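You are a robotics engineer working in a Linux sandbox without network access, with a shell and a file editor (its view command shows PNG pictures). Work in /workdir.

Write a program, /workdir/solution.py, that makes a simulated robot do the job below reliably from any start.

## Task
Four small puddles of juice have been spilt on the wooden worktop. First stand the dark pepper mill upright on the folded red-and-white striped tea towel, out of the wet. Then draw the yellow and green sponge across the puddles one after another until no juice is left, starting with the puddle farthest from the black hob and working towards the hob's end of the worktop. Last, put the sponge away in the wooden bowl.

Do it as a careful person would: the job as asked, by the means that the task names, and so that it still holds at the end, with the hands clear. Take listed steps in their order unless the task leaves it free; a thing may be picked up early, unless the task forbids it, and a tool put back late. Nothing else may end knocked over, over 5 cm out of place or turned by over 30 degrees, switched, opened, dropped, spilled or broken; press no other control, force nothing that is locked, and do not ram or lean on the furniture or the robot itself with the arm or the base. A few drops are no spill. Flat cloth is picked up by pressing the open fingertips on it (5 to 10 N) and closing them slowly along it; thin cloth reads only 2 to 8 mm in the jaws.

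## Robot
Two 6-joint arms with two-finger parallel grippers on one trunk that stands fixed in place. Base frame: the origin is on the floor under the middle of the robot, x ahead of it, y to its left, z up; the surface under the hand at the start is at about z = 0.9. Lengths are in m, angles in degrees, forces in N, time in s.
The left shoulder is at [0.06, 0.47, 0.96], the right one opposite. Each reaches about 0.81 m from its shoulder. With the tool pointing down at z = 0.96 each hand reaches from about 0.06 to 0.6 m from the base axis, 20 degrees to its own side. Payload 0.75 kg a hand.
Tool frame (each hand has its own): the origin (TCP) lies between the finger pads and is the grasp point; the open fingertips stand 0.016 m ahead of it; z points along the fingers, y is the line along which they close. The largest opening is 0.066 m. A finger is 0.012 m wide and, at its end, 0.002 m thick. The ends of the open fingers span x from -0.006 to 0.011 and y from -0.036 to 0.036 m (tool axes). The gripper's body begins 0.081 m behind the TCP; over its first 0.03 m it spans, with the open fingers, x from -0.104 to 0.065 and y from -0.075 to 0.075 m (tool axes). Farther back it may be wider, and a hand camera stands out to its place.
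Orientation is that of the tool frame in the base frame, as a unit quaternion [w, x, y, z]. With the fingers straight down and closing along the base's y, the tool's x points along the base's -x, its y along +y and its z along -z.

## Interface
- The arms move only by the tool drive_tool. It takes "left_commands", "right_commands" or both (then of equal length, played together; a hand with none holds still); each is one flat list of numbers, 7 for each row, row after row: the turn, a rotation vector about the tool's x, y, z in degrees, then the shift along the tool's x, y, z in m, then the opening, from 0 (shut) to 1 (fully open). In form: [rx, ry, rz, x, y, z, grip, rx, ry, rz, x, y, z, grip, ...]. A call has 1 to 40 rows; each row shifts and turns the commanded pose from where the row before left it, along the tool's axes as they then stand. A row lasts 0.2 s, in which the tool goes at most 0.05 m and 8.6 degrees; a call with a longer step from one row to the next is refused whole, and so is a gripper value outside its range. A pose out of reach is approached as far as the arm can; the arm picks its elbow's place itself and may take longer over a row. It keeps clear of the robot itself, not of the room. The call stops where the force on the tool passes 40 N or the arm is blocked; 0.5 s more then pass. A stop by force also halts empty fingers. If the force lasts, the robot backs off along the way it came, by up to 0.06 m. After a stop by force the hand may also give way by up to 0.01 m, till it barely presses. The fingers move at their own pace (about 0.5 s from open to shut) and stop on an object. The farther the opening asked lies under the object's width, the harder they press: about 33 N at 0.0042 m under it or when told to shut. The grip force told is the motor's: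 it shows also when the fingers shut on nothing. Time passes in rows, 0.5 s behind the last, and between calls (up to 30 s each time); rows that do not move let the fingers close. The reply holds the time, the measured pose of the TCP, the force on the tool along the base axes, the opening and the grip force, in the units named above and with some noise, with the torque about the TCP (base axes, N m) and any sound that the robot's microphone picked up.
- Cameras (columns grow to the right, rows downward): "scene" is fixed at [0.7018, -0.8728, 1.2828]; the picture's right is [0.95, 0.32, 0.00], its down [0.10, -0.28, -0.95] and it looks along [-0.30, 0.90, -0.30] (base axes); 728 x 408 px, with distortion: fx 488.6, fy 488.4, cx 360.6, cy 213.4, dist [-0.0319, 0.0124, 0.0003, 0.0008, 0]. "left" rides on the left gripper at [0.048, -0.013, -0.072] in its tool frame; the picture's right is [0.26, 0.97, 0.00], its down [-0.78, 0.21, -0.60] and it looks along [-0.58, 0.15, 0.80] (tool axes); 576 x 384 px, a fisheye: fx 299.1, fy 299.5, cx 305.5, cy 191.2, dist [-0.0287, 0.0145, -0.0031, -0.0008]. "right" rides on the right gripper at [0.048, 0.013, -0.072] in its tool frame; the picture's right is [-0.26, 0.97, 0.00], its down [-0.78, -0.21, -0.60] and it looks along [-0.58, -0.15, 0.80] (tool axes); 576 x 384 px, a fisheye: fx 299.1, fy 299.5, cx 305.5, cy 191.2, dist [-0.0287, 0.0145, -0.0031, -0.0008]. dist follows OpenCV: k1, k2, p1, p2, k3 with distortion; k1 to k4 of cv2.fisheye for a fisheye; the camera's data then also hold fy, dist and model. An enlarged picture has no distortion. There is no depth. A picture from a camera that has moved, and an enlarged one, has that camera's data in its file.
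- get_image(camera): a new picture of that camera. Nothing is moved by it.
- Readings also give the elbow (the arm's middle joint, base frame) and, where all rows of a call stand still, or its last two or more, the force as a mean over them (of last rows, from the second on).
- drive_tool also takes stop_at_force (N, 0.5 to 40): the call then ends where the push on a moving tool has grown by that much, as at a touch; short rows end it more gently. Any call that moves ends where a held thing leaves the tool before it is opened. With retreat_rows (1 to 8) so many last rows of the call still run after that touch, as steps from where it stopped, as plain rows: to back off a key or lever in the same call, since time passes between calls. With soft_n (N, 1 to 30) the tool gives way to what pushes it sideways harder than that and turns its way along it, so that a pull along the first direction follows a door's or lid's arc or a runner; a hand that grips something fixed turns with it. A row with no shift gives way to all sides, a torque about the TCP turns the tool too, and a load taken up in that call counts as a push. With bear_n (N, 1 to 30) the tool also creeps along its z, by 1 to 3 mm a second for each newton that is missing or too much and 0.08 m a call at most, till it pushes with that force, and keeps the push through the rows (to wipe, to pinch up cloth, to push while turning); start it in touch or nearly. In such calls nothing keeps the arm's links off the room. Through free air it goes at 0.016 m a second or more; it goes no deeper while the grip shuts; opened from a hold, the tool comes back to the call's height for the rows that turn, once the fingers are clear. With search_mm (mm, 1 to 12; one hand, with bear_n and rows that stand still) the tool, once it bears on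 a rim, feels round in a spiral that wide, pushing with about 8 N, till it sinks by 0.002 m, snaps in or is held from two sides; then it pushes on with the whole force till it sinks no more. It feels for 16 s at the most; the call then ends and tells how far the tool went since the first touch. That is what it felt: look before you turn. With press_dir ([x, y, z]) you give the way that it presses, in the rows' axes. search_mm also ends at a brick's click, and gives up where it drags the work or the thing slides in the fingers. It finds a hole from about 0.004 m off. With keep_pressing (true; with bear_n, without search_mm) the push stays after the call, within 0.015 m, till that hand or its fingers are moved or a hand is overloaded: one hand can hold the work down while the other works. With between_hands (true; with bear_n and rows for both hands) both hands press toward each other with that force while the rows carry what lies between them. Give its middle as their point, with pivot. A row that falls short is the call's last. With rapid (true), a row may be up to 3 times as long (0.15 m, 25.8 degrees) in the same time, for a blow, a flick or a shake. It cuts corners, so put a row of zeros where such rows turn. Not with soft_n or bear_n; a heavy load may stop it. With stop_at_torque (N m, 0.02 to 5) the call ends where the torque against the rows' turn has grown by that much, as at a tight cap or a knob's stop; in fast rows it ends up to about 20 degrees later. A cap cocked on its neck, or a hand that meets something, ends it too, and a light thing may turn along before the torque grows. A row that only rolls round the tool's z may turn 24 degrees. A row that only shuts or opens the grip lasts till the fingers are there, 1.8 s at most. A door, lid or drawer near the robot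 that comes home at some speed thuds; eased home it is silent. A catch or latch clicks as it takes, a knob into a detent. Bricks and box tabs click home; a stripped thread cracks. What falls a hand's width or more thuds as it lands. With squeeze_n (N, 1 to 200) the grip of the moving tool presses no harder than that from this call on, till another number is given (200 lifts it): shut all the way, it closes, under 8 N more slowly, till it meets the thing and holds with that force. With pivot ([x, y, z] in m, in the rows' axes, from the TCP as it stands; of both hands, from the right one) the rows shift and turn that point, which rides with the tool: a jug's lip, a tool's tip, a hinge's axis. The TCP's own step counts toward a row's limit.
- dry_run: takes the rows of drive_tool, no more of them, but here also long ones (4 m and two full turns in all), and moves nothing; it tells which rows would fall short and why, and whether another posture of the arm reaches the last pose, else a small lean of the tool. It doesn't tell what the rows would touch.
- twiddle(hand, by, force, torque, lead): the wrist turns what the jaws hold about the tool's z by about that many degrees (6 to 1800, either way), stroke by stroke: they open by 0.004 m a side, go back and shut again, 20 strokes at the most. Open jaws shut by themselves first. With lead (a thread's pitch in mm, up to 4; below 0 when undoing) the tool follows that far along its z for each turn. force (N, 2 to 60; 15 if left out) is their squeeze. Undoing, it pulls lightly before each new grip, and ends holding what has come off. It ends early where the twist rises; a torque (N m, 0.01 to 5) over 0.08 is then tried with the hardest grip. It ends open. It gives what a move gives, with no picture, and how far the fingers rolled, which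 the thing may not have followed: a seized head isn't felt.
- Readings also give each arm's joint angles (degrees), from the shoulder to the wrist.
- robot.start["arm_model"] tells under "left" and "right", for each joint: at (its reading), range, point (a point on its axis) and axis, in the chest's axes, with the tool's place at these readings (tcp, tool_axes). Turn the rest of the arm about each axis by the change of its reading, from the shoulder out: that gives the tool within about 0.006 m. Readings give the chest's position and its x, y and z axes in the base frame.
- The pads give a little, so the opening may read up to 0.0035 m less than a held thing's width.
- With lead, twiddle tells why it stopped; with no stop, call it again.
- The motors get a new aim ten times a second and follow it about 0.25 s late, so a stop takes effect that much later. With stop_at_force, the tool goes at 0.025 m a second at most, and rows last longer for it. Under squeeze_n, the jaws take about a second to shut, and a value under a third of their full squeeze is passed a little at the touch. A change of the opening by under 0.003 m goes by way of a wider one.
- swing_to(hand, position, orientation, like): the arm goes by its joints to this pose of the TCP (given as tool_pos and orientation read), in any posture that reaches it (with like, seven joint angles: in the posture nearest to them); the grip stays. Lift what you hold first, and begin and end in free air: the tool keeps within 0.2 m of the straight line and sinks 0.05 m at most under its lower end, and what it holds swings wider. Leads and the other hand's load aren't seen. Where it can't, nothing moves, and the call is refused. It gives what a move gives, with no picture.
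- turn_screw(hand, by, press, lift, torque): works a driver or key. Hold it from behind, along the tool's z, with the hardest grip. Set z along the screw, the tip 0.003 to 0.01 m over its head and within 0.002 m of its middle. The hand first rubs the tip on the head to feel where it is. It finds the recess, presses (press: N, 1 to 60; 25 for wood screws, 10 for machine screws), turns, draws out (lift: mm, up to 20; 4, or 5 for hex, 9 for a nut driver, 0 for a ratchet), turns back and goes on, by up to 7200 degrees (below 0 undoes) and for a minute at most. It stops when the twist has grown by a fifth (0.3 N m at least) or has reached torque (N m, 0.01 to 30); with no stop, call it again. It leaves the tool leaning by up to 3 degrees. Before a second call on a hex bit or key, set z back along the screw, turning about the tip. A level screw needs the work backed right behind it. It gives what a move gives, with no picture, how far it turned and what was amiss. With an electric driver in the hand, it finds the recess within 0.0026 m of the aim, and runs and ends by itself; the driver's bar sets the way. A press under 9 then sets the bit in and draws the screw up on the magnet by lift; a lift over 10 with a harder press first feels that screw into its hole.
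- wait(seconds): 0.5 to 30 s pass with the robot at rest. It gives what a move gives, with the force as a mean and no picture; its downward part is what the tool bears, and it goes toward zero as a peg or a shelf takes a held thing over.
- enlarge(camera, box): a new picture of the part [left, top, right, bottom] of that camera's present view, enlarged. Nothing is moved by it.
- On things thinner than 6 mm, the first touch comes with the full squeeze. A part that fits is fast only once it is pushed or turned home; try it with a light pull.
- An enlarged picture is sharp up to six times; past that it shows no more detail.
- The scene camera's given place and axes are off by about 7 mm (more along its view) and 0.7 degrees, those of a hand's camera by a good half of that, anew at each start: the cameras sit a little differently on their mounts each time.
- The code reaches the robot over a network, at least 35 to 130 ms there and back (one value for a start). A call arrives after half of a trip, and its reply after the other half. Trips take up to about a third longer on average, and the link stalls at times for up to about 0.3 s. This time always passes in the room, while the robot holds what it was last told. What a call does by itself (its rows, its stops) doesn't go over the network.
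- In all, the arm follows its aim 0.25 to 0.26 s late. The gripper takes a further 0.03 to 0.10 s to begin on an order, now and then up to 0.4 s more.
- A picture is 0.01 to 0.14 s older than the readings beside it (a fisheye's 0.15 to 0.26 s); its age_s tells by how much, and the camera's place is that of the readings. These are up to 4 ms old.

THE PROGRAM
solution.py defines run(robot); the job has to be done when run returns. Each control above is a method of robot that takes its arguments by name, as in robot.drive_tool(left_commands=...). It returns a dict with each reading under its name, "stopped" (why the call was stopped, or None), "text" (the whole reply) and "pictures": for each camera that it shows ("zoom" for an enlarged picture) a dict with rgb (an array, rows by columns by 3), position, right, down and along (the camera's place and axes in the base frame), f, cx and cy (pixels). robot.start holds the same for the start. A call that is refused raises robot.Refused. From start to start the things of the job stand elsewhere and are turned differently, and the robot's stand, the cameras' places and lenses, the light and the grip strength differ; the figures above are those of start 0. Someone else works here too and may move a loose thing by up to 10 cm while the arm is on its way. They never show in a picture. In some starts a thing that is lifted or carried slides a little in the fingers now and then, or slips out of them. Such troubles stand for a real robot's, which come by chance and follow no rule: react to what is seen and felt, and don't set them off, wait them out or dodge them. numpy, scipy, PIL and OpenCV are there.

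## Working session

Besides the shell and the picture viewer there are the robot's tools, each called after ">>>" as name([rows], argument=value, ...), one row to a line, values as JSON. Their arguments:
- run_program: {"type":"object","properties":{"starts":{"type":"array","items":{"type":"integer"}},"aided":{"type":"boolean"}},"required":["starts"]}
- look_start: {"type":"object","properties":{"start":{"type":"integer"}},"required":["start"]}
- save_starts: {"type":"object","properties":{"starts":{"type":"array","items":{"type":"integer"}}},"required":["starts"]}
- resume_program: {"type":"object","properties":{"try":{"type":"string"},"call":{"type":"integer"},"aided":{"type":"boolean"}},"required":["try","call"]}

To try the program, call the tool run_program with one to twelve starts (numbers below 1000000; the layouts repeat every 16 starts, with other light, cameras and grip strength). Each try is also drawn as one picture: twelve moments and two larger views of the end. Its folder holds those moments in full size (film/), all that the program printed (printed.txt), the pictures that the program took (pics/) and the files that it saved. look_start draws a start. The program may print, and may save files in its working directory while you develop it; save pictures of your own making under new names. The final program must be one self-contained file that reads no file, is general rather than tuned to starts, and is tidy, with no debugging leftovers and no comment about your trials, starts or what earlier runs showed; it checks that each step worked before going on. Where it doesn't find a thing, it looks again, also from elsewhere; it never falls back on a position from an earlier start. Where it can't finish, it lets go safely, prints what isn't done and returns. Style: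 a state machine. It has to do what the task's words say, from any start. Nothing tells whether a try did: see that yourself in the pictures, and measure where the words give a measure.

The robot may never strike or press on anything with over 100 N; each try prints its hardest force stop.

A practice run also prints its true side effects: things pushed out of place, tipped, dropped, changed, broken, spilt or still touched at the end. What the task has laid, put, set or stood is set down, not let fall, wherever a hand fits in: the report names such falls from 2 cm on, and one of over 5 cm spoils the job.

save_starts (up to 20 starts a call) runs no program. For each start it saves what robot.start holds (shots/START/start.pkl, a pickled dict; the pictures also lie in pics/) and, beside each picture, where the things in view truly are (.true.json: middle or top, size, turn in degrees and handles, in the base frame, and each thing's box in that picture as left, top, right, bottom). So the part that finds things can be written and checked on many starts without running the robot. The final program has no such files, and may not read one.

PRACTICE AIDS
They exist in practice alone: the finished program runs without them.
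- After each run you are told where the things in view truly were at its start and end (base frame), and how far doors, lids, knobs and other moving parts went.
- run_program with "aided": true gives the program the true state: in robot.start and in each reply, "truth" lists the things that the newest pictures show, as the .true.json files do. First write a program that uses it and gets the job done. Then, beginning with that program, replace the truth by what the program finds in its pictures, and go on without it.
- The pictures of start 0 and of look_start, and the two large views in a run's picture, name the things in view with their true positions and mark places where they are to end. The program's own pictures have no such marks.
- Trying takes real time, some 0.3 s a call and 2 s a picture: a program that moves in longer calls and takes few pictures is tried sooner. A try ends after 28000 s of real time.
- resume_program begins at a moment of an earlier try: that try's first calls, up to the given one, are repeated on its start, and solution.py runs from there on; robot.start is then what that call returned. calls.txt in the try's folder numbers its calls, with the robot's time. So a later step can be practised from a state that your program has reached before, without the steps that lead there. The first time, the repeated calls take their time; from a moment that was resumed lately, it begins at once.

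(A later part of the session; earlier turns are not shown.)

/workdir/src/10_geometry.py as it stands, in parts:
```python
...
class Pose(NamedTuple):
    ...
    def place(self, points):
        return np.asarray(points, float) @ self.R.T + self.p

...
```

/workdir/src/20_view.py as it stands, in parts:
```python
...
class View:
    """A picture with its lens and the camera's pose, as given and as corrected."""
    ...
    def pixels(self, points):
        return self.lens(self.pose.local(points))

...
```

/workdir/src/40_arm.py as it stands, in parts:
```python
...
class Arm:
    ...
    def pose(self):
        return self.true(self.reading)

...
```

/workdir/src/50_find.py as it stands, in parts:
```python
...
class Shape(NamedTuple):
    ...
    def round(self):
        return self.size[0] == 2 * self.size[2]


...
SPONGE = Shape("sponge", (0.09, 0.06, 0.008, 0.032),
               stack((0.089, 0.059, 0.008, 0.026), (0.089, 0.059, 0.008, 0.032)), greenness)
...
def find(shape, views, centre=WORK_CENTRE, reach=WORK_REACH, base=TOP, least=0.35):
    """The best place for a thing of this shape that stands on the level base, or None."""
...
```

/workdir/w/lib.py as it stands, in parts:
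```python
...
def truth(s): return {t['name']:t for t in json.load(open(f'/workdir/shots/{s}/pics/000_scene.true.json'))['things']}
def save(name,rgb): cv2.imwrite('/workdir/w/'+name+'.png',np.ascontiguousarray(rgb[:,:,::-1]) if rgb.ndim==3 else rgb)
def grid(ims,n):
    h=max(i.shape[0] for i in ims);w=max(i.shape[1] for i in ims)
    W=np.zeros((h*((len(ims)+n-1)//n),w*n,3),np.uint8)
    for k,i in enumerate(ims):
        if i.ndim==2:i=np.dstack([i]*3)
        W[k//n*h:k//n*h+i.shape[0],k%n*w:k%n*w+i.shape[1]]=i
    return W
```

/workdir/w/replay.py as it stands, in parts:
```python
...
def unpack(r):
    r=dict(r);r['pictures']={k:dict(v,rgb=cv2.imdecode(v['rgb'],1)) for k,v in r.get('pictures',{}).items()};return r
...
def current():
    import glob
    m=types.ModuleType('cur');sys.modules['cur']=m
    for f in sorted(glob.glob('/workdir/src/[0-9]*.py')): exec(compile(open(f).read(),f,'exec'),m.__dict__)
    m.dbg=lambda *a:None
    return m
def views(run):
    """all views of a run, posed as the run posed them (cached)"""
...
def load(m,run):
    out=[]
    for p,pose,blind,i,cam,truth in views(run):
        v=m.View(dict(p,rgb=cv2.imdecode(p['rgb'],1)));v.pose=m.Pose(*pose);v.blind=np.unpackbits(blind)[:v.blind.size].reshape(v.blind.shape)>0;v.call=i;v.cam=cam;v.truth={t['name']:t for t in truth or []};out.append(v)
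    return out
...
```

```bash
cd /workdir; cat w/dev_tail.py w/replay.py w/sheet.py w/calls.py w/lib.py; ls runs; ls runs/010_start13 | head -30; cut -c1-220 runs/010_start13/notes.txt | head -150
```

```text
# ---- development harness
import pickle as _pickle, time as _time, traceback as _tb
_LOG = []
_NOTES = []
def dbg(*a):
    _NOTES.append(f"[{sum(1 for _ in _LOG)}] " + " ".join(str(np.round(x, 4)) if isinstance(x, (np.ndarray, float)) else str(x) for x in a))
def _pack(r):
    r = dict(r)
    r["pictures"] = {k: dict(v, rgb=cv2.imencode(".png", v["rgb"])[1]) for k, v in r.get("pictures", {}).items()}
    return r
class _Spy:
    def __init__(self, robot):
        self._r = robot; self.start = robot.start; self.Refused = robot.Refused; self.truth = None
    def __getattr__(self, name):
        def call(**k):
            r = getattr(self._r, name)(**k)
            _LOG.append((name, k, _pack(r)))
            if r.get("truth"): self.truth = {t["name"]: t for t in r["truth"]}
            if r.get("stopped"): dbg("STOPPED", r["stopped"])
            return r
        return call
_run = run
def run(robot):
    t = _time.process_time()
    try:
        _run(_Spy(robot))
    except Exception:
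        dbg(_tb.format_exc()); print("CRASH", _tb.format_exc()[-400:])
    dbg("cpu", _time.process_time() - t)
    _pickle.dump(dict(start=_pack(robot.start), log=_LOG), open("log.pkl", "wb"))
    open("notes.txt", "w").write("\n".join(_NOTES) + "\n")
def peek(job, arm, name):
    if not job.robot.start.get("truth"): return ""
    job.robot.get_image(camera=arm.name)
    t = (job.robot.truth or {}).get(name)
    return t and {k: v for k, v in t.items() if k not in ("box", "name", "size")}, arm.pose.p.round(4), arm.gap, arm.squeeze
import pickle,cv2,sys,types,numpy as np
def unpack(r):
    r=dict(r);r['pictures']={k:dict(v,rgb=cv2.imdecode(v['rgb'],1)) for k,v in r.get('pictures',{}).items()};return r
class Done(BaseException): pass
class Replay:
    class Refused(Exception): pass
    def __init__(s,run):
        D=pickle.load(open(f'/workdir/runs/{run}/log.pkl','rb'));s.start=unpack(D['start']);s.log=D['log'];s.i=0;s.truth=None
    def __getattr__(s,name):
        def call(**k):
            if s.i>=len(s.log) or s.log[s.i][0]!=name: raise Done(f'{s.i} {name}')
            s.i+=1;r=unpack(s.log[s.i-1][2])
            if r.get('truth'): s.truth={t['name']:t for t in r['truth']}
            return r
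        return call
def module(path):
    m=types.ModuleType('sol');sys.modules['sol']=m;exec(compile(open(path).read(),path,'exec'),m.__dict__);return m
def current():
    import glob
    m=types.ModuleType('cur');sys.modules['cur']=m
    for f in sorted(glob.glob('/workdir/src/[0-9]*.py')): exec(compile(open(f).read(),f,'exec'),m.__dict__)
    m.dbg=lambda *a:None
    return m
def views(run):
    """all views of a run, posed as the run posed them (cached)"""
    import os
    f=f'/workdir/runs/{run}/views.pkl'
    if not os.path.exists(f):
        m=module(f'/workdir/runs/{run}/solution.py');V=[];init=m.View.__init__;r=Replay(run)
        def spy(s,p): init(s,p);V.append((s,p,r.i))
        m.View.__init__=spy;m._LOG=r.log
        try: m._run(r)
        except Done as e: print('diverged',e)
        except Exception as e: print('exc',repr(e))
        pickle.dump([(dict(p,rgb=cv2.imencode('.png',p['rgb'])[1]),tuple(v.pose),np.packbits(v.blind),i,r.log[i-1][1].get('camera'),r.log[i-1][2].get('truth')) for v,p,i in V if i>0 and r.log[i-1][0] in('get_image','enlarge')],open(f,'wb'))
    return pickle.load(open(f,'rb'))
def load(m,run):
    out=[]
    for p,pose,blind,i,cam,truth in views(run):
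        v=m.View(dict(p,rgb=cv2.imdecode(p['rgb'],1)));v.pose=m.Pose(*pose);v.blind=np.unpackbits(blind)[:v.blind.size].reshape(v.blind.shape)>0;v.call=i;v.cam=cam;v.truth={t['name']:t for t in truth or []};out.append(v)
    return out
if __name__=='__main__':
    for r in sys.argv[1:]: views(r)
from lib import *
import sys,replay
run,a,b,n=sys.argv[1],*map(int,sys.argv[2:5])
D=pickle.load(open(f'/workdir/runs/{run}/log.pkl','rb'));ims=[]
W=1680//n
for i,(name,k,r) in enumerate(D['log']):
    if a<=i+1<=b:
        for c,p in r['pictures'].items():
            if len(sys.argv)>5 and c not in sys.argv[5:]: continue
            im=cv2.imdecode(p['rgb'],1);im=cv2.resize(im,(W,W*2//3),interpolation=cv2.INTER_AREA);cv2.putText(im,f'{i+1} {c}',(3,16),0,0.55,(0,255,255),2);ims.append(im)
save('a',grid(ims,n))
import pickle,sys,numpy as np
run,a,b=sys.argv[1],int(sys.argv[2]),int(sys.argv[3])
D=pickle.load(open(f'/workdir/runs/{run}/log.pkl','rb'))
for i,(name,k,r) in enumerate(D['log']):
    if a<=i+1<=b and 't' in r:
        h='left' if 'left_commands' in k or k.get('hand')=='left' else 'right'
        c=k.get(h+'_commands');o={x:y for x,y in k.items() if 'commands' not in x}
        print(i+1,name,h,len(c)//7 if c else '',o,'t',r['t'],r[h+'_tool_pos'],r[h+'_wrist_force'],r[h+'_finger_gap'],r[h+'_grasp_force'],r['stopped'] or '',r['text'][:int(sys.argv[4])] if len(sys.argv)>4 else '')
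import numpy as np, cv2, pickle, json
from scipy.spatial.transform import Rotation as Rot
class Cam:
    def __init__(s,d):
        s.rgb=d.get('rgb'); s.p=np.array(d['position'],float)
        M=np.array([d['right'],d['down'],d['along']],float).T
        u,_,v=np.linalg.svd(M); s.R=u@v
        s.f=np.array([d['f'],d.get('fy',d['f'])]); s.c=np.array([d['cx'],d['cy']]); s.model=d.get('model'); s.k=np.array(d.get('dist',[0]*5),float)
    def proj(s,P):
        return s.projc((np.asarray(P,float)-s.p)@s.R)
    def projc(s,q):
        if s.model=='fisheye':
            r=np.hypot(q[...,0],q[...,1]); t=np.arctan2(r,q[...,2]); k=s.k
            td=t*(1+k[0]*t**2+k[1]*t**4+k[2]*t**6+k[3]*t**8)
            xy=q[...,:2]*(td/np.maximum(r,1e-12))[...,None]
            xy=np.where((t>1.4)[...,None],1e3,xy)
        else:
            z=np.maximum(q[...,2],1e-6); x=q[...,0]/z;y=q[...,1]/z; r2=np.minimum(x*x+y*y,2);k=s.k
            g=1+k[0]*r2+k[1]*r2*r2+k[4]*r2**3
            xy=np.stack([x*g+2*k[2]*x*y+k[3]*(r2+2*x*x),y*g+k[2]*(r2+2*y*y)+2*k[3]*x*y],-1)
        return xy*s.f+s.c
    def rayc(s,uv):
        d=(np.asarray(uv,float)-s.c)/s.f
        if s.model=='fisheye':
            td=np.linalg.norm(d,axis=-1);t=td.copy();k=s.k
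            for _ in range(8): t=td/(1+k[0]*t**2+k[1]*t**4+k[2]*t**6+k[3]*t**8)
            return np.concatenate([d*(np.sin(t)/np.maximum(td,1e-12))[...,None],np.cos(t)[...,None]],-1)
        x=d.copy()
        for _ in range(8):
            q=np.concatenate([x,np.ones(x.shape[:-1]+(1,))],-1); x=x+d-(s.projc(q)-s.c)/s.f
        q=np.concatenate([x,np.ones(x.shape[:-1]+(1,))],-1); return q/np.linalg.norm(q,axis=-1,keepdims=True)
    def ray(s,uv): return s.rayc(uv)@s.R.T
    def hit(s,uv,z):
        r=s.ray(uv); return s.p+r*((z-s.p[2])/r[...,2])[...,None]
    def ortho(s,x0,x1,y0,y1,res,z=0.9):
        X,Y=np.meshgrid(np.arange(x1,x0,-res),np.arange(y1,y0,-res),indexing='ij')
        uv=s.proj(np.stack([X,Y,np.full_like(X,z)],-1)).astype(np.float32)
        return cv2.remap(s.rgb,uv[...,0],uv[...,1],cv2.INTER_LINEAR)
def load(path):
    d=json.load(open(path+'.json')); d['rgb']=cv2.imread(path+'.png')[:,:,::-1].copy(); return d
def start(s): return pickle.load(open(f'/workdir/shots/{s}/start.pkl','rb'))
def truth(s): return {t['name']:t for t in json.load(open(f'/workdir/shots/{s}/pics/000_scene.true.json'))['things']}
def save(name,rgb): cv2.imwrite('/workdir/w/'+name+'.png',np.ascontiguousarray(rgb[:,:,::-1]) if rgb.ndim==3 else rgb)
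def grid(ims,n):
    h=max(i.shape[0] for i in ims);w=max(i.shape[1] for i in ims)
    W=np.zeros((h*((len(ims)+n-1)//n),w*n,3),np.uint8)
    for k,i in enumerate(ims):
        if i.ndim==2:i=np.dstack([i]*3)
        W[k//n*h:k//n*h+i.shape[0],k%n*w:k%n*w+i.shape[1]]=i
    return W
002_start0
003_start0
003_start1
003_start4
003_start5
004_start8
004_start9
005_start14
006_start19
006_start24
006_start25
006_start30
006_start31
007_start0
007_start1
007_start6
008_start14
009_start12
009_start4
010_start13
calls.txt
film
film.png
log.pkl
notes.txt
pics
printed.txt
solution.py
[2] == choose
[2] == survey
[27] find pepper mill 11 (array([0.6308, 0.2691, 0.9   ]), 0, 0.75)
[27] find tea towel 11 (array([0.3814, 0.367 , 0.9   ]), 40, 0.62)
[27] find sponge 11 (array([0.6127, 0.0322, 0.9   ]), 68, 0.85)
[27] find bowl 11 (array([ 0.6251, -0.2257,  0.9   ]), 0, 0.83)
[27] puddles [(np.float64(0.96), [0.469, -0.009], 1900), (np.float64(0.97), [0.467, 0.08], 1648), (np.float64(0.93), [0.468, 0.17], 1632), (np.float64(0.96), [0.466, -0.1], 1552)]
[27] black [([1.26, -0.76], 497), ([0.68, -0.48], 78)]
[27] == choose
[27] == approach_mill
[30] find pepper mill 1 (array([0.6273, 0.2708, 0.9   ]), 0, 0.61)
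[30] == grip_mill
[32] find pepper mill 1 (array([0.6284, 0.2703, 0.9   ]), 0, 0.71)
[35] at [-0.1551 -2.0334 -0.8693]
[36] took 0.0561 33.0
[37] ({'centre': [0.633, 0.272, 0.937], 'yaw': -39.0, 'tilt': 0, 'foot_top_z': [0.9, 0.974]}, array([0.6295, 0.269 , 0.9622]), 0.0561, 33.0)
[37] == carry_mill
[39] ({'centre': [0.634, 0.27, 0.982], 'yaw': -39.0, 'tilt': 0, 'foot_top_z': [0.945, 1.019]}, array([0.6303, 0.2681, 1.0074]), 0.0561, 33.3)
[41] ({'centre': [0.383, 0.367, 0.981], 'yaw': -38.0, 'tilt': 0, 'foot_top_z': [0.944, 1.018]}, array([0.3801, 0.3664, 1.0061]), 0.0561, 32.0)
[44] find tea towel 2 (array([0.3812, 0.3669, 0.9   ]), 42, 0.65)
[44] == place_mill
[45] down -0.018 0.0001
[46] down -0.015 0.0
[47] down -0.012 -0.0001
[48] down -0.009 -0.0006
[49] down -0.006 -0.0002
[50] down -0.003 0.0008
[51] down -0.0 0.0
[52] down 0.003 0.0017
[53] down 0.006 0.0045
[54] ({'centre': [0.386, 0.367, 0.954], 'yaw': -37.0, 'tilt': 0, 'foot_top_z': [0.917, 0.991]}, array([0.3832, 0.3663, 0.9785]), 0.0561, 32.9)
[57] == check_mill
[60] find tea towel 3 (array([0.3809, 0.3684, 0.9   ]), 39, 0.38)
[60] find pepper mill 3 (array([0.3829, 0.3668, 0.917 ]), 0, 0.63)
[60] == choose
[60] == approach_sponge
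[60] plan 1.0923 right [0.6059 0.028  0.9445] 32.2634 64.0 (array([0.575, 0.029, 0.944]), 20.141847450302095)
[63] find sponge 1 (array([0.6121, 0.0316, 0.9   ]), 68, 0.97)
[63] == shove_sponge
[65] find sponge 1 (array([0.6108, 0.0306, 0.9   ]), 68, 0.94)
[73] find sponge 1 (array([0.5859, 0.0336, 0.9   ]), 56, 0.95)
[73] == approach_sponge
[73] plan 0.4583 right [0.5735 0.0155 0.928 ] 55.6327 54.0 None
[75] find sponge 1 (array([0.5868, 0.0327, 0.9   ]), 56, 0.98)
[75] == grip_sponge
[77] find sponge 1 (array([0.5859, 0.031 , 0.9   ]), 56, 0.94)
[79] at [ 0.2548 -0.0015  0.0299]
[80] STOPPED stopped in row 1 (right hand): the held thing left the tool; the commanded pose is now the measured one
[82] took 0.0456 5.5
[84] ({'centre': [0.589, 0.034, 0.937], 'corners': [[0.639, 0.053, 0.924], [0.589, 0.088, 0.95], [0.54, 0.014, 0.926], [0.588, -0.019, 0.926]], 'top_z': 0.954}, array([0.5701, 0.009 , 0.951 ]), 0.0456, 5.4)
[84] == choose
[84] == wipe
[84] stroke 0.5291 (np.float64(0.02051543781040799), 0.055, 0.055) 57.9827 0.5858 0.5859
[88] pressed [-5.0617  4.0005 -2.7146] ({'centre': [0.515, 0.153, 0.916], 'corners': [[0.564, 0.175, 0.929], [0.512, 0.207, 0.904], [0.468, 0.13, 0.904], [0.514, 0.101, 0.916]], 'top_z': 0.933}, array([0.4985, 0.1273, 0.
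[91] == check_puddle
[94] left 168
[94] == wipe
[94] stroke 0.4558 (np.float64(0.019830731101945675), 0.055, 0.055) 59.0756 0.5818 0.5818
[98] pressed [-5.1722  4.999  -3.828 ] ({'centre': [0.501, 0.159, 0.916], 'corners': [[0.549, 0.182, 0.93], [0.497, 0.214, 0.905], [0.455, 0.135, 0.903], [0.501, 0.108, 0.916]], 'top_z': 0.933}, array([0.4848, 0.1332, 0.
[101] == check_puddle
[103] left 77
[103] == regrip_sponge
[107] == approach_sponge
[107] plan 0.4299 right [0.5735 0.0128 0.928 ] 55.7006 54.0 None
[110] find sponge 1 (array([0.5861, 0.0306, 0.9   ]), 54, 0.98)
[110] == grip_sponge
[112] find sponge 1 (array([0.5849, 0.0292, 0.9   ]), 54, 0.91)
[116] at [-1.6072  1.7465  4.2129]
[117] took 0.0433 5.2
[118] == recover
[123] find sponge 2 (array([0.5878, 0.024 , 0.9   ]), 44, 0.88)
[123] == choose
[123] == approach_sponge
[123] plan 0.5545 right [0.577  0.0136 0.928 ] 43.931 54.0 None
[125] find sponge 1 (array([0.5867, 0.0235, 0.9   ]), 44, 0.96)
[125] == grip_sponge
[127] find sponge 1 (array([0.5855, 0.0222, 0.9   ]), 44, 0.9)
[130] at [0.4324 0.4379 5.3317]
[131] took 0.0441 4.5
[132] STOPPED stopped in row 4 (right hand): the held thing left the tool; the commanded pose is now the measured one
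[134] == recover
[139] find sponge 2 (array([0.5826, 0.0258, 0.9   ]), 50, 0.88)
[139] == choose
[139] == approach_sponge
[139] plan 0.5002 right [0.5729 0.0144 0.928 ] 49.5198 54.0 None
[141] find sponge 1 (array([0.5818, 0.0251, 0.9   ]), 50, 0.94)
[141] == grip_sponge
[143] find sponge 1 (array([0.581 , 0.0236, 0.9   ]), 50, 0.91)
[145] at [0.1026 0.9468 5.2161]
[146] took 0.0442 4.4
[147] STOPPED stopped in row 4 (right hand): the held thing left the tool; the commanded pose is now the measured one
[149] == recover
[154] find sponge 2 (array([0.5777, 0.0274, 0.9   ]), 53, 0.88)
[154] == choose
[154] == approach_sponge
[154] plan 0.4871 right [0.5645 0.0098 0.928 ] 53.1049 54.0 None
[156] find sponge 1 (array([0.5775, 0.0265, 0.9   ]), 53, 0.97)
[156] == grip_sponge
[158] find sponge 1 (array([0.5762, 0.0248, 0.9   ]), 53, 0.91)
[160] at [ 1.1145  0.7684 -2.1124]
[161] STOPPED stopped in row 1 (right hand): the held thing left the tool; the commanded pose is now the measured one
[163] took 0.0445 6.2
[165] ({'centre': [0.578, 0.027, 0.941], 'corners': [[0.629, 0.045, 0.954], [0.58, 0.081, 0.928], [0.53, 0.008, 0.929], [0.574, -0.025, 0.929]], 'top_z': 0.957}, array([0.5601, 0.0035, 0.9518]), 0.0445, 6.1)
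[165] == choose
[165] == wipe
[165] stroke 0.4673 (np.float64(0.019310323364426934), 0.055, 0.055) 58.8047 0.5815 0.5815
[167] STOPPED stopped in row 4 (right hand): the held thing left the tool; the commanded pose is now the measured one
[171] pressed [-4.6134  4.4293 -1.9723] ({'centre': [0.499, 0.157, 0.916], 'corners': [[0.548, 0.18, 0.929], [0.496, 0.211, 0.904], [0.454, 0.132, 0.903], [0.499, 0.106, 0.916]], 'top_z': 0.933}, array([0.4846, 0.1323, 0
[174] == check_puddle
[177] left 28
[177] == wipe
[177] stroke 0.4834 (np.float64(0.02220848479230135), 0.055, 0.04) 58.9032 0.5801 0.5789
[181] pressed [-6.2083  6.3417 -3.3909] ({'centre': [0.483, 0.166, 0.916], 'corners': [[0.532, 0.19, 0.929], [0.479, 0.221, 0.904], [0.438, 0.141, 0.903], [0.483, 0.115, 0.915]], 'top_z': 0.933}, array([0.4684, 0.1415, 0
[184] == check_puddle
[186] left 90
[186] == regrip_sponge
[190] == approach_sponge
[190] plan 0.5271 right [0.5629 0.0073 0.928 ] 52.7733 54.0 None
[193] find sponge 1 (array([0.5792, 0.0257, 0.9   ]), 50, 0.95)
[193] == grip_sponge
[195] find sponge 1 (array([0.5779, 0.0242, 0.9   ]), 50, 0.91)
[197] at [2.9852 1.9416 4.1921]
[198] took 0.0449 4.8
[200] ({'centre': [0.583, 0.026, 0.93], 'corners': [[0.635, 0.046, 0.925], [0.58, 0.081, 0.934], [0.532, 0.006, 0.935], [0.586, -0.027, 0.927]], 'top_z': 0.96}, array([0.5609, 0.0044, 0.9534]), 0.0444, 2.1)
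[200] == choose
[200] == wipe
[200] stroke 0.5189 (np.float64(0.019489580913497003), 0.055, 0.055) 58.6031 0.5839 0.584
[201] == recover
[206] find sponge 2 (array([0.4037, 0.2076, 0.9   ]), 70, 0.86)
[206] == choose
[206] == approach_sponge
[206] plan 0.9343 right [0.4001 0.2004 0.9445] 63.1001 64.0 (array([0.399, 0.201, 0.944]), 56.54894428415335)
[208] find sponge 1 (array([0.4023, 0.207 , 0.9   ]), 69, 0.93)
[208] == shove_sponge
[210] find sponge 1 (array([0.4015, 0.2047, 0.9   ]), 70, 0.73)
[218] find sponge 1 (array([0.4043, 0.211 , 0.9   ]), 63, 0.92)
[218] == approach_sponge
[218] plan 0.9639 right [0.4007 0.2038 0.9445] 63.1743 64.0 (array([0.401, 0.204, 0.944]), 63.088081561488664)
[220] find sponge 1 (array([0.405 , 0.2106, 0.9   ]), 64, 0.95)
[220] == shove_sponge
[222] find sponge 1 (array([0.4042, 0.2084, 0.9   ]), 65, 0.69)
[230] find sponge 1 (array([0.4058, 0.2143, 0.9   ]), 62, 0.95)
[230] == approach_sponge
[230] plan 1.0254 right [0.4021 0.2071 0.9445] 63.1896 64.0 (array([0.402, 0.207, 0.944]), 63.57383841829379)
[232] find sponge 1 (array([0.4059, 0.2142, 0.9   ]), 62, 0.94)
[232] == shove_sponge
[234] find sponge 1 (array([0.405 , 0.2118, 0.9   ]), 64, 0.7)
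[242] find sponge 1 (array([0.4072, 0.2174, 0.9   ]), 61, 0.94)
[242] == approach_sponge
[242] plan 1.0857 right [0.4036 0.2103 0.9445] 63.1997 64.0 (array([0.404, 0.21 , 0.944]), 64.10160406525138)
```

```bash
cd /workdir/w; time python3 replay.py 010_start13; cat > t_j.py <<'E'
from lib import *
import replay,sys
m=replay.current()
ims=[]
for run,calls in (('010_start13',(94,103,177,186)),('008_start14',(80,89,99))):
    V=replay.load(m,run)
    for v in V:
        if v.call in calls:
            r,g,b=v.tones
            y=1.8*g-b-0.8*r
            ims+= [cv2.resize(v.rgb,(420,280)), cv2.resize(np.clip(128+500*y,0,255).astype(np.uint8),(420,280))]
            print(run,v.call,v.cam,v.rgb.shape,v.pose.p.round(3))
save('a',grid(ims,4))
E
python3 t_j.py
```

```text
grip_sponge: the sponge slipped out of the fingers
grip_sponge: the sponge slipped out of the fingers
grip_sponge: the sponge slipped out of the fingers
wipe: the sponge slipped out of the fingers
Not done: not all juice is wiped up; the sponge is not in the bowl.
010_start13 94 left (576, 576, 3) [0.189 0.358 1.196]
010_start13 103 left (576, 576, 3) [0.19  0.357 1.195]
010_start13 177 left (576, 576, 3) [0.187 0.357 1.195]
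010_start13 186 left (576, 576, 3) [0.187 0.357 1.193]
real	1m41.612s
user	1m39.635s
sys	0m2.952s
```

View /workdir/w/a.png

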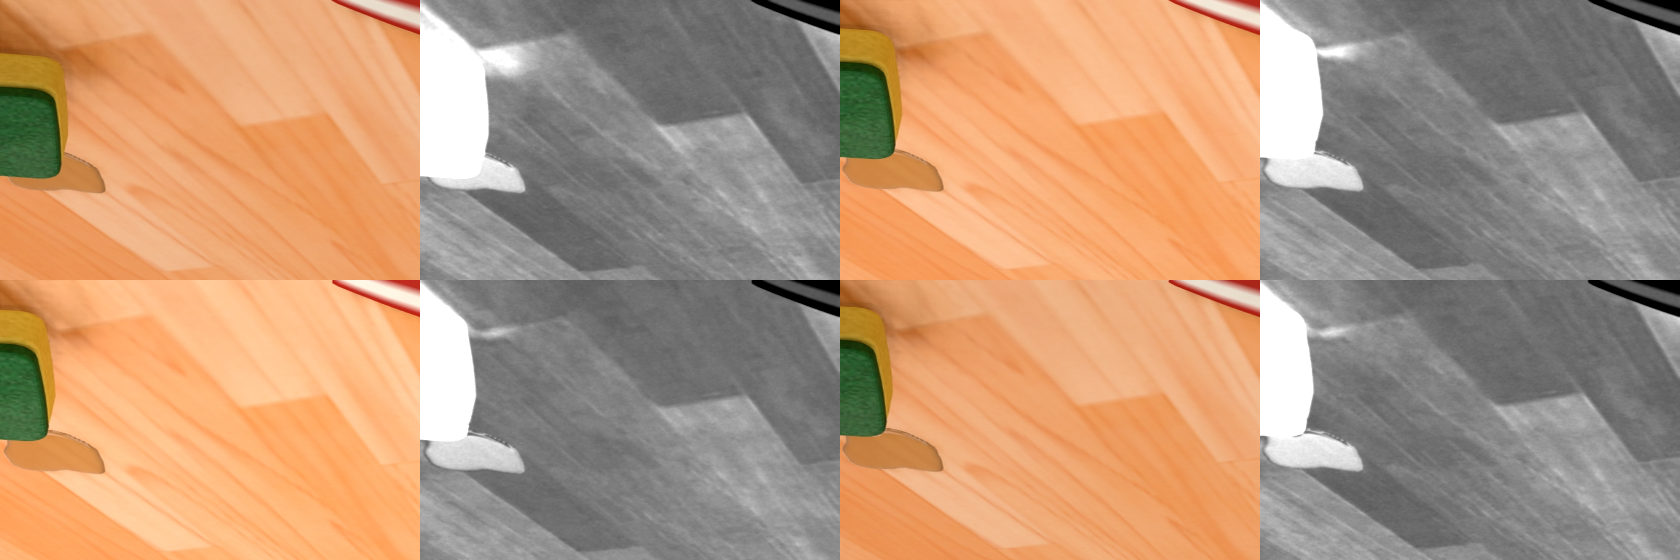

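```bash
cd /workdir/w; cat > t_j.py <<'E'
from lib import *
import replay,sys,glob,os
m=replay.current()
for d in sorted(glob.glob('/workdir/runs/*')):
    run=os.path.basename(d)
    try: D=pickle.load(open(d+'/log.pkl','rb'))
    except Exception as e: print(run,'nolog');continue
    print(run,[(i+1,k.get('camera')) for i,(n,k,r) in enumerate(D['log']) if n=='enlarge'], os.path.exists(d+'/views.pkl'))
E
python3 t_j.py
```

```text
002_start0 nologTraceback (most recent call last):
  File "/workdir/w/t_j.py", line 8, in <module>
    print(run,[(i+1,k.get('camera')) for i,(n,k,r) in enumerate(D['log']) if n=='enlarge'], os.path.exists(d+'/views.pkl'))
                                           ^^^^^^^
ValueError: too many values to unpack (expected 3)
```

```bash
cd /workdir/w; cat > t_j.py <<'E'
from lib import *
import replay,sys,glob,os
for d in sorted(glob.glob('/workdir/runs/*')):
    run=os.path.basename(d)
    try:
        D=pickle.load(open(d+'/log.pkl','rb'))
        print(run,[(i+1,k.get('camera')) for i,(n,k,r) in enumerate(D['log']) if n=='enlarge'], os.path.exists(d+'/views.pkl'))
    except Exception as e: print(run,'nolog')
E
python3 t_j.py
```

```text
002_start0 nolog
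003_start0 nolog
003_start1 nolog
003_start4 nolog
003_start5 nolog
004_start8 nolog
004_start9 nolog
005_start14 nolog
006_start19 [] False
006_start24 [] False
006_start25 [] False
006_start30 [] False
006_start31 [] False
007_start0 [] True
007_start1 [] True
007_start6 [] True
008_start14 [(31, 'scene'), (36, 'scene'), (39, 'scene'), (42, 'scene'), (55, 'scene'), (59, 'scene'), (62, 'scene'), (67, 'scene'), (71, 'scene'), (76, 'scene'), (80, 'scene'), (85, 'scene'), (89, 'scene'), (95, 'scene'), (99, 'scene')] True
009_start12 [(30, 'scene'), (33, 'scene'), (46, 'scene'), (49, 'scene'), (62, 'scene'), (65, 'scene')] True
009_start4 [(30, 'scene'), (33, 'scene'), (45, 'scene'), (48, 'scene'), (61, 'scene'), (64, 'scene')] True
010_start13 [(94, 'left'), (103, 'left'), (177, 'left'), (186, 'left')] True
```

```bash
cd /workdir/w; cat > t_j.py <<'E'
from lib import *
import replay,sys
m=replay.current()
ims=[]
def feats(v):
    r,g,b=v.tones
    return [cv2.resize(x,(336,224),interpolation=cv2.INTER_AREA) for x in (v.rgb,*(np.clip(128+400*f,0,255).astype(np.uint8) for f in (1.8*g-b-0.8*r, -r, g-b, (g-b)-1.1*(r-g)-0.5*r)))]
for run,calls in (('010_start13',(94,177)),('008_start14',(76,80,89,99))):
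    D=pickle.load(open(f'/workdir/runs/{run}/log.pkl','rb'))
    for c in calls:
        p=replay.unpack(D['log'][c-1][2])['pictures']['zoom']
        ims+=feats(m.View(p))
save('a',grid(ims,5))
E
python3 t_j.py
```

```text
(no output)
```

View /workdir/w/a.png

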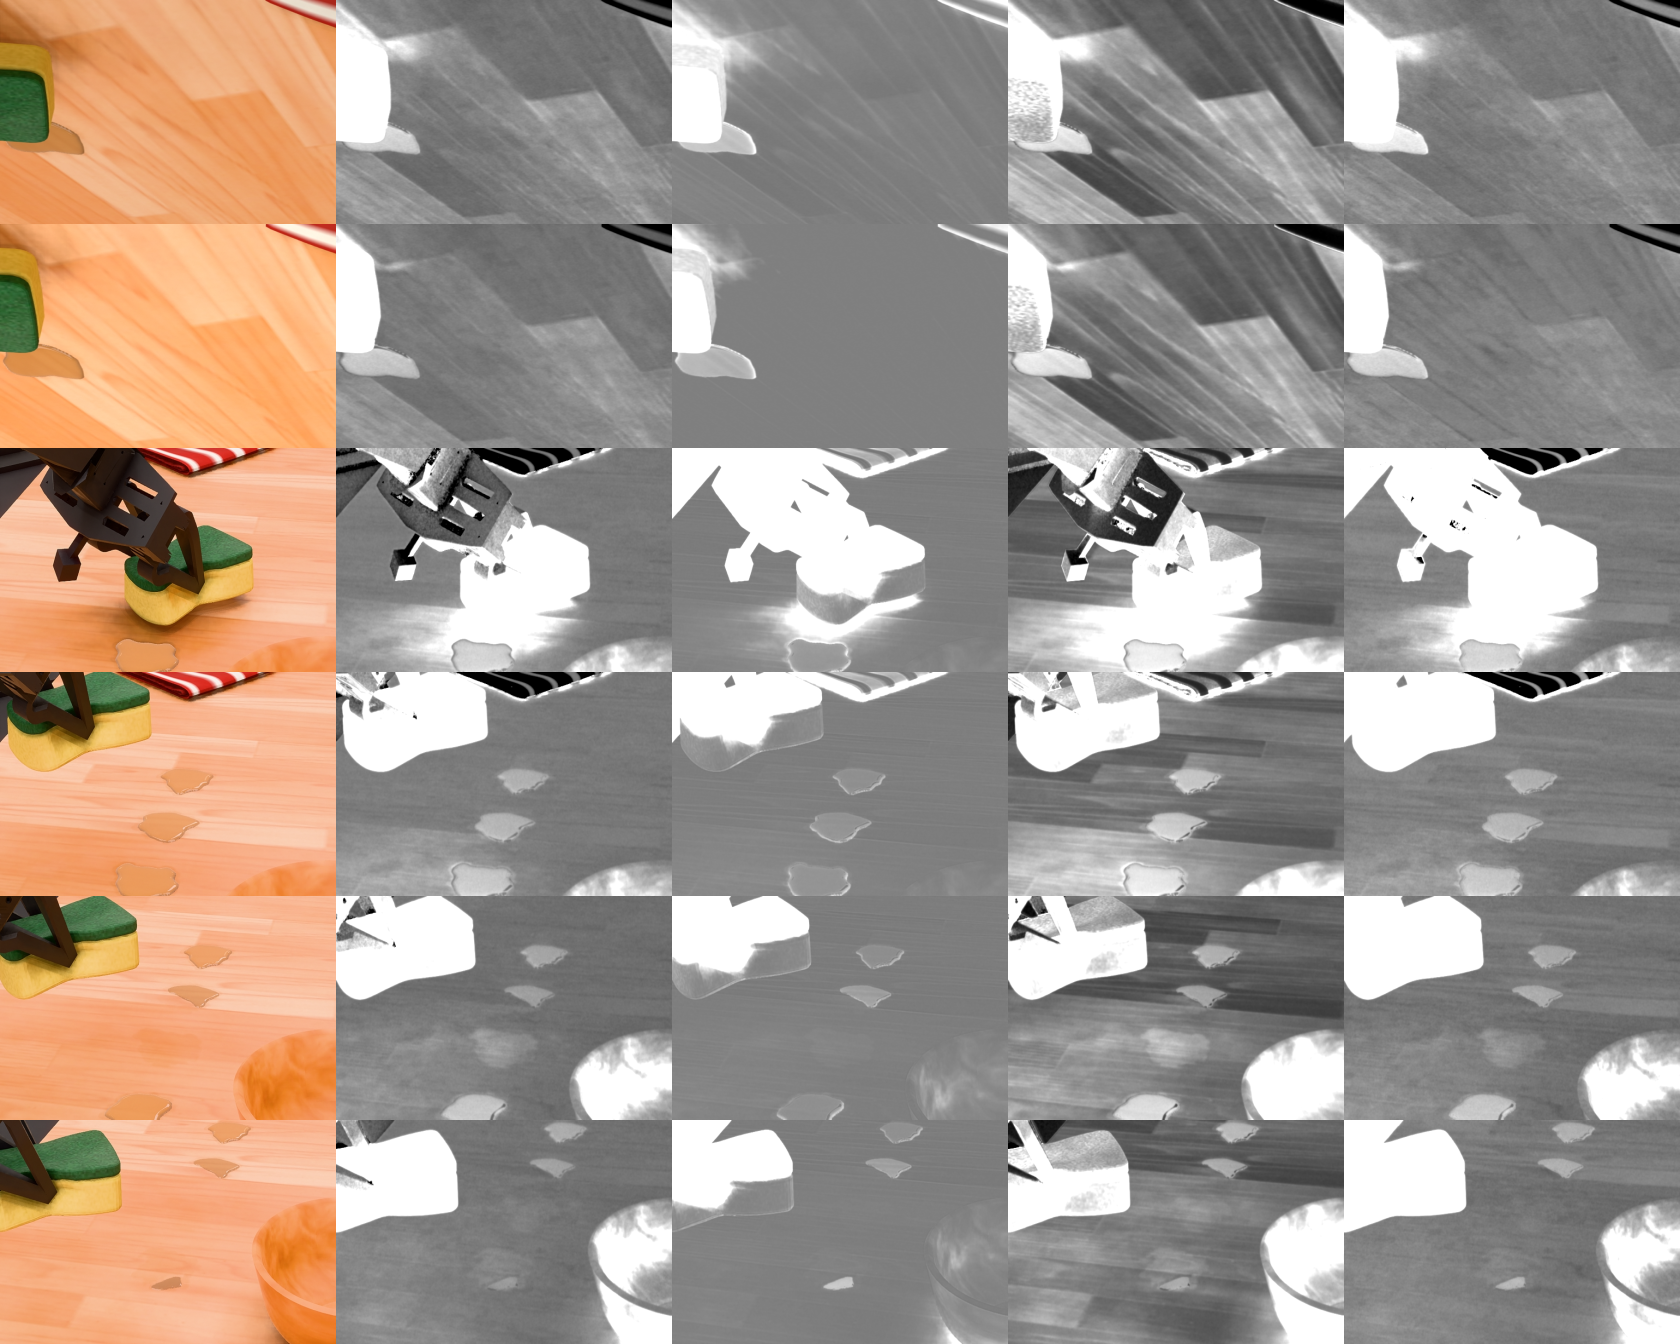

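```bash
cd /workdir/w; cat > t_g.py <<'E'
from lib import *
import replay,sys
m=replay.current()
V=replay.load(m,'010_start13');ims=[]
for v in V:
    if v.call in (75,77,84,110,112,127,143,158,165,195,200,88):
        im=v.rgb.copy()
        t=v.truth.get('sponge')
        s=m.find(m.SPONGE,[v],t['centre'],0.05) if v.call not in (84,165,200,88) else None
        print(v.call,t['centre'],t.get('yaw'),t.get('size'),s and (s.p.round(4),round(s.yaw,1)), v.pose.p.round(4))
        im=cv2.resize(im,None,fx=2,fy=2)
        if s:
            for u in v.pixels(s.pose.place(m.SPONGE.corners)): cv2.circle(im,(int(2*u[0]+.5),int(2*u[1]+.5)),1,(255,0,255),-1)
        im=im[100:660,300:1000]
        cv2.putText(im,str(v.call),(3,26),0,1,(0,255,255),2)
        ims.append(cv2.resize(im,(490,392),interpolation=cv2.INTER_AREA))
save('a',grid(ims,4))
E
python3 t_g.py; python3 calls.py 010_start13 104 135
```

```text
75 [0.591, 0.037, 0.916] None None (array([0.5868, 0.0327, 0.9   ]), np.float64(55.8)) [ 0.4794 -0.1174  1.0614]
77 [0.591, 0.037, 0.916] None None (array([0.5859, 0.031 , 0.9   ]), np.float64(55.7)) [ 0.5004 -0.0933  0.978 ]
110 [0.591, 0.035, 0.916] None None (array([0.5861, 0.0306, 0.9   ]), np.float64(53.7)) [ 0.4773 -0.118   1.0603]
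112 [0.591, 0.035, 0.916] None None (array([0.5849, 0.0292, 0.9   ]), np.float64(53.6)) [ 0.492  -0.0893  0.9774]
127 [0.592, 0.028, 0.916] None None (array([0.5855, 0.0222, 0.9   ]), np.float64(43.8)) [ 0.4783 -0.0742  0.9775]
143 [0.587, 0.029, 0.916] None None (array([0.581 , 0.0236, 0.9   ]), np.float64(49.8)) [ 0.4843 -0.0849  0.9794]
158 [0.582, 0.031, 0.916] None None (array([0.5762, 0.0248, 0.9   ]), np.float64(52.8)) [ 0.4828 -0.0947  0.978 ]
195 [0.584, 0.03, 0.916] None None (array([0.5779, 0.0242, 0.9   ]), np.float64(50.1)) [ 0.48   -0.0907  0.9776]
104 drive_tool right 16 {} t 205.0 [0.5734, 0.0113, 0.9541] [-22.6, -15.1, -0.8] 0.0455 5.1  
105 drive_tool right 5 {} t 206.6 [0.5774, 0.016, 0.9331] [-17.1, -13.7, 3.1] 0.0454 5.0  
106 drive_tool right 1 {} t 207.6 [0.5777, 0.0161, 0.9303] [-20.0, -16.4, 0.8] 0.0657 0.0  
107 drive_tool right 8 {} t 209.7 [0.5415, -0.0374, 0.9747] [18.7, 13.7, -2.8] 0.0657 0.1  
108 drive_tool left 10 {} t 213.0 [0.2579, 0.5173, 1.1714] [-6.0, -1.9, -12.7] 0.0658 0.0  
109 drive_tool right 6 {} t 216.0 [0.5289, -0.0491, 1.0373] [-20.2, -17.4, -9.4] 0.0657 0.0  
111 drive_tool right 8 {} t 219.2 [0.5487, -0.0208, 0.9788] [5.1, 2.1, 5.7] 0.0657 0.0  
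113 drive_tool right 5 {} t 221.8 [0.5683, 0.0081, 0.9594] [-20.3, -16.6, -1.7] 0.0657 0.1  
114 drive_tool right 2 {} t 222.8 [0.568, 0.0094, 0.9596] [21.2, 18.4, -1.3] 0.0657 0.0  
115 drive_tool right 2 {} t 223.7 [0.5679, 0.0054, 0.9616] [22.4, 19.0, -2.3] 0.0657 0.1  
116 drive_tool right 6 {} t 225.5 [0.5729, 0.0159, 0.9368] [-18.4, -13.7, 4.5] 0.0654 0.4  
117 drive_tool right 1 {} t 226.7 [0.5734, 0.0169, 0.9378] [-17.7, -14.5, 4.2] 0.0433 5.2  
118 drive_tool right 4 {} t 228.6 [0.5708, 0.0099, 0.9576] [14.5, 13.1, -0.1] 0.047 1.3  
119 drive_tool right 1 {} t 229.6 [0.5718, 0.0083, 0.9569] [18.9, 14.8, -4.3] 0.0662 0.1  
120 drive_tool right 8 {} t 231.8 [0.5356, -0.0379, 1.0012] [17.0, 13.7, -3.3] 0.0662 0.0  
121 drive_tool right 12 {} t 235.7 [0.3648, -0.1779, 1.1518] [1.1, -0.4, -10.1] 0.0662 0.1  
124 drive_tool right 11 {} t 241.6 [0.5207, -0.0357, 1.0367] [-17.6, -16.2, -5.4] 0.0662 0.1  
126 drive_tool right 8 {} t 245.1 [0.5434, -0.0136, 0.9788] [3.2, 3.6, 7.0] 0.0662 0.1  
128 drive_tool right 5 {} t 248.2 [0.567, 0.0101, 0.9604] [-17.8, -18.7, -1.7] 0.0662 0.0  
129 drive_tool right 2 {} t 249.1 [0.5674, 0.0105, 0.9612] [15.6, 16.0, -0.5] 0.0662 0.0  
130 drive_tool right 6 {} t 250.9 [0.5753, 0.0168, 0.9385] [-16.0, -16.8, 4.1] 0.0663 0.3  
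131 drive_tool right 1 {} t 251.8 [0.5753, 0.0182, 0.9402] [-15.6, -13.6, 5.0] 0.0441 4.5  
132 drive_tool right 4 {} t 253.0 [0.5728, 0.0149, 0.9533] [-18.4, -15.3, 1.0] 0.0475 1.0 stopped in row 4 (right hand): the held thing left the tool; the commanded pose is now the measured one 
133 swing_to right  {'hand': 'right', 'position': [0.5739364881549638, 0.015965924821627175, 0.9773676200896974], 'orientation': [0.4522798793784656, -0.326693561081018, 0.8094748751945201, 0.1829334695631718], 'like': [43.2, 43.2, 0.0, 61.0, 2.3, 19.5, -2.6]} t 254.4 [0.5733, 0.0156, 0.9543] [8.0, 8.5, 0.7] 0.042 2.3  
134 drive_tool right 3 {} t 256.1 [0.5713, 0.0134, 0.9594] [14.3, 14.9, 0.1] 0.0473 0.3  
135 drive_tool right 1 {} t 257.1 [0.5709, 0.0137, 0.9596] [14.5, 15.7, -4.4] 0.0659 0.1  
```

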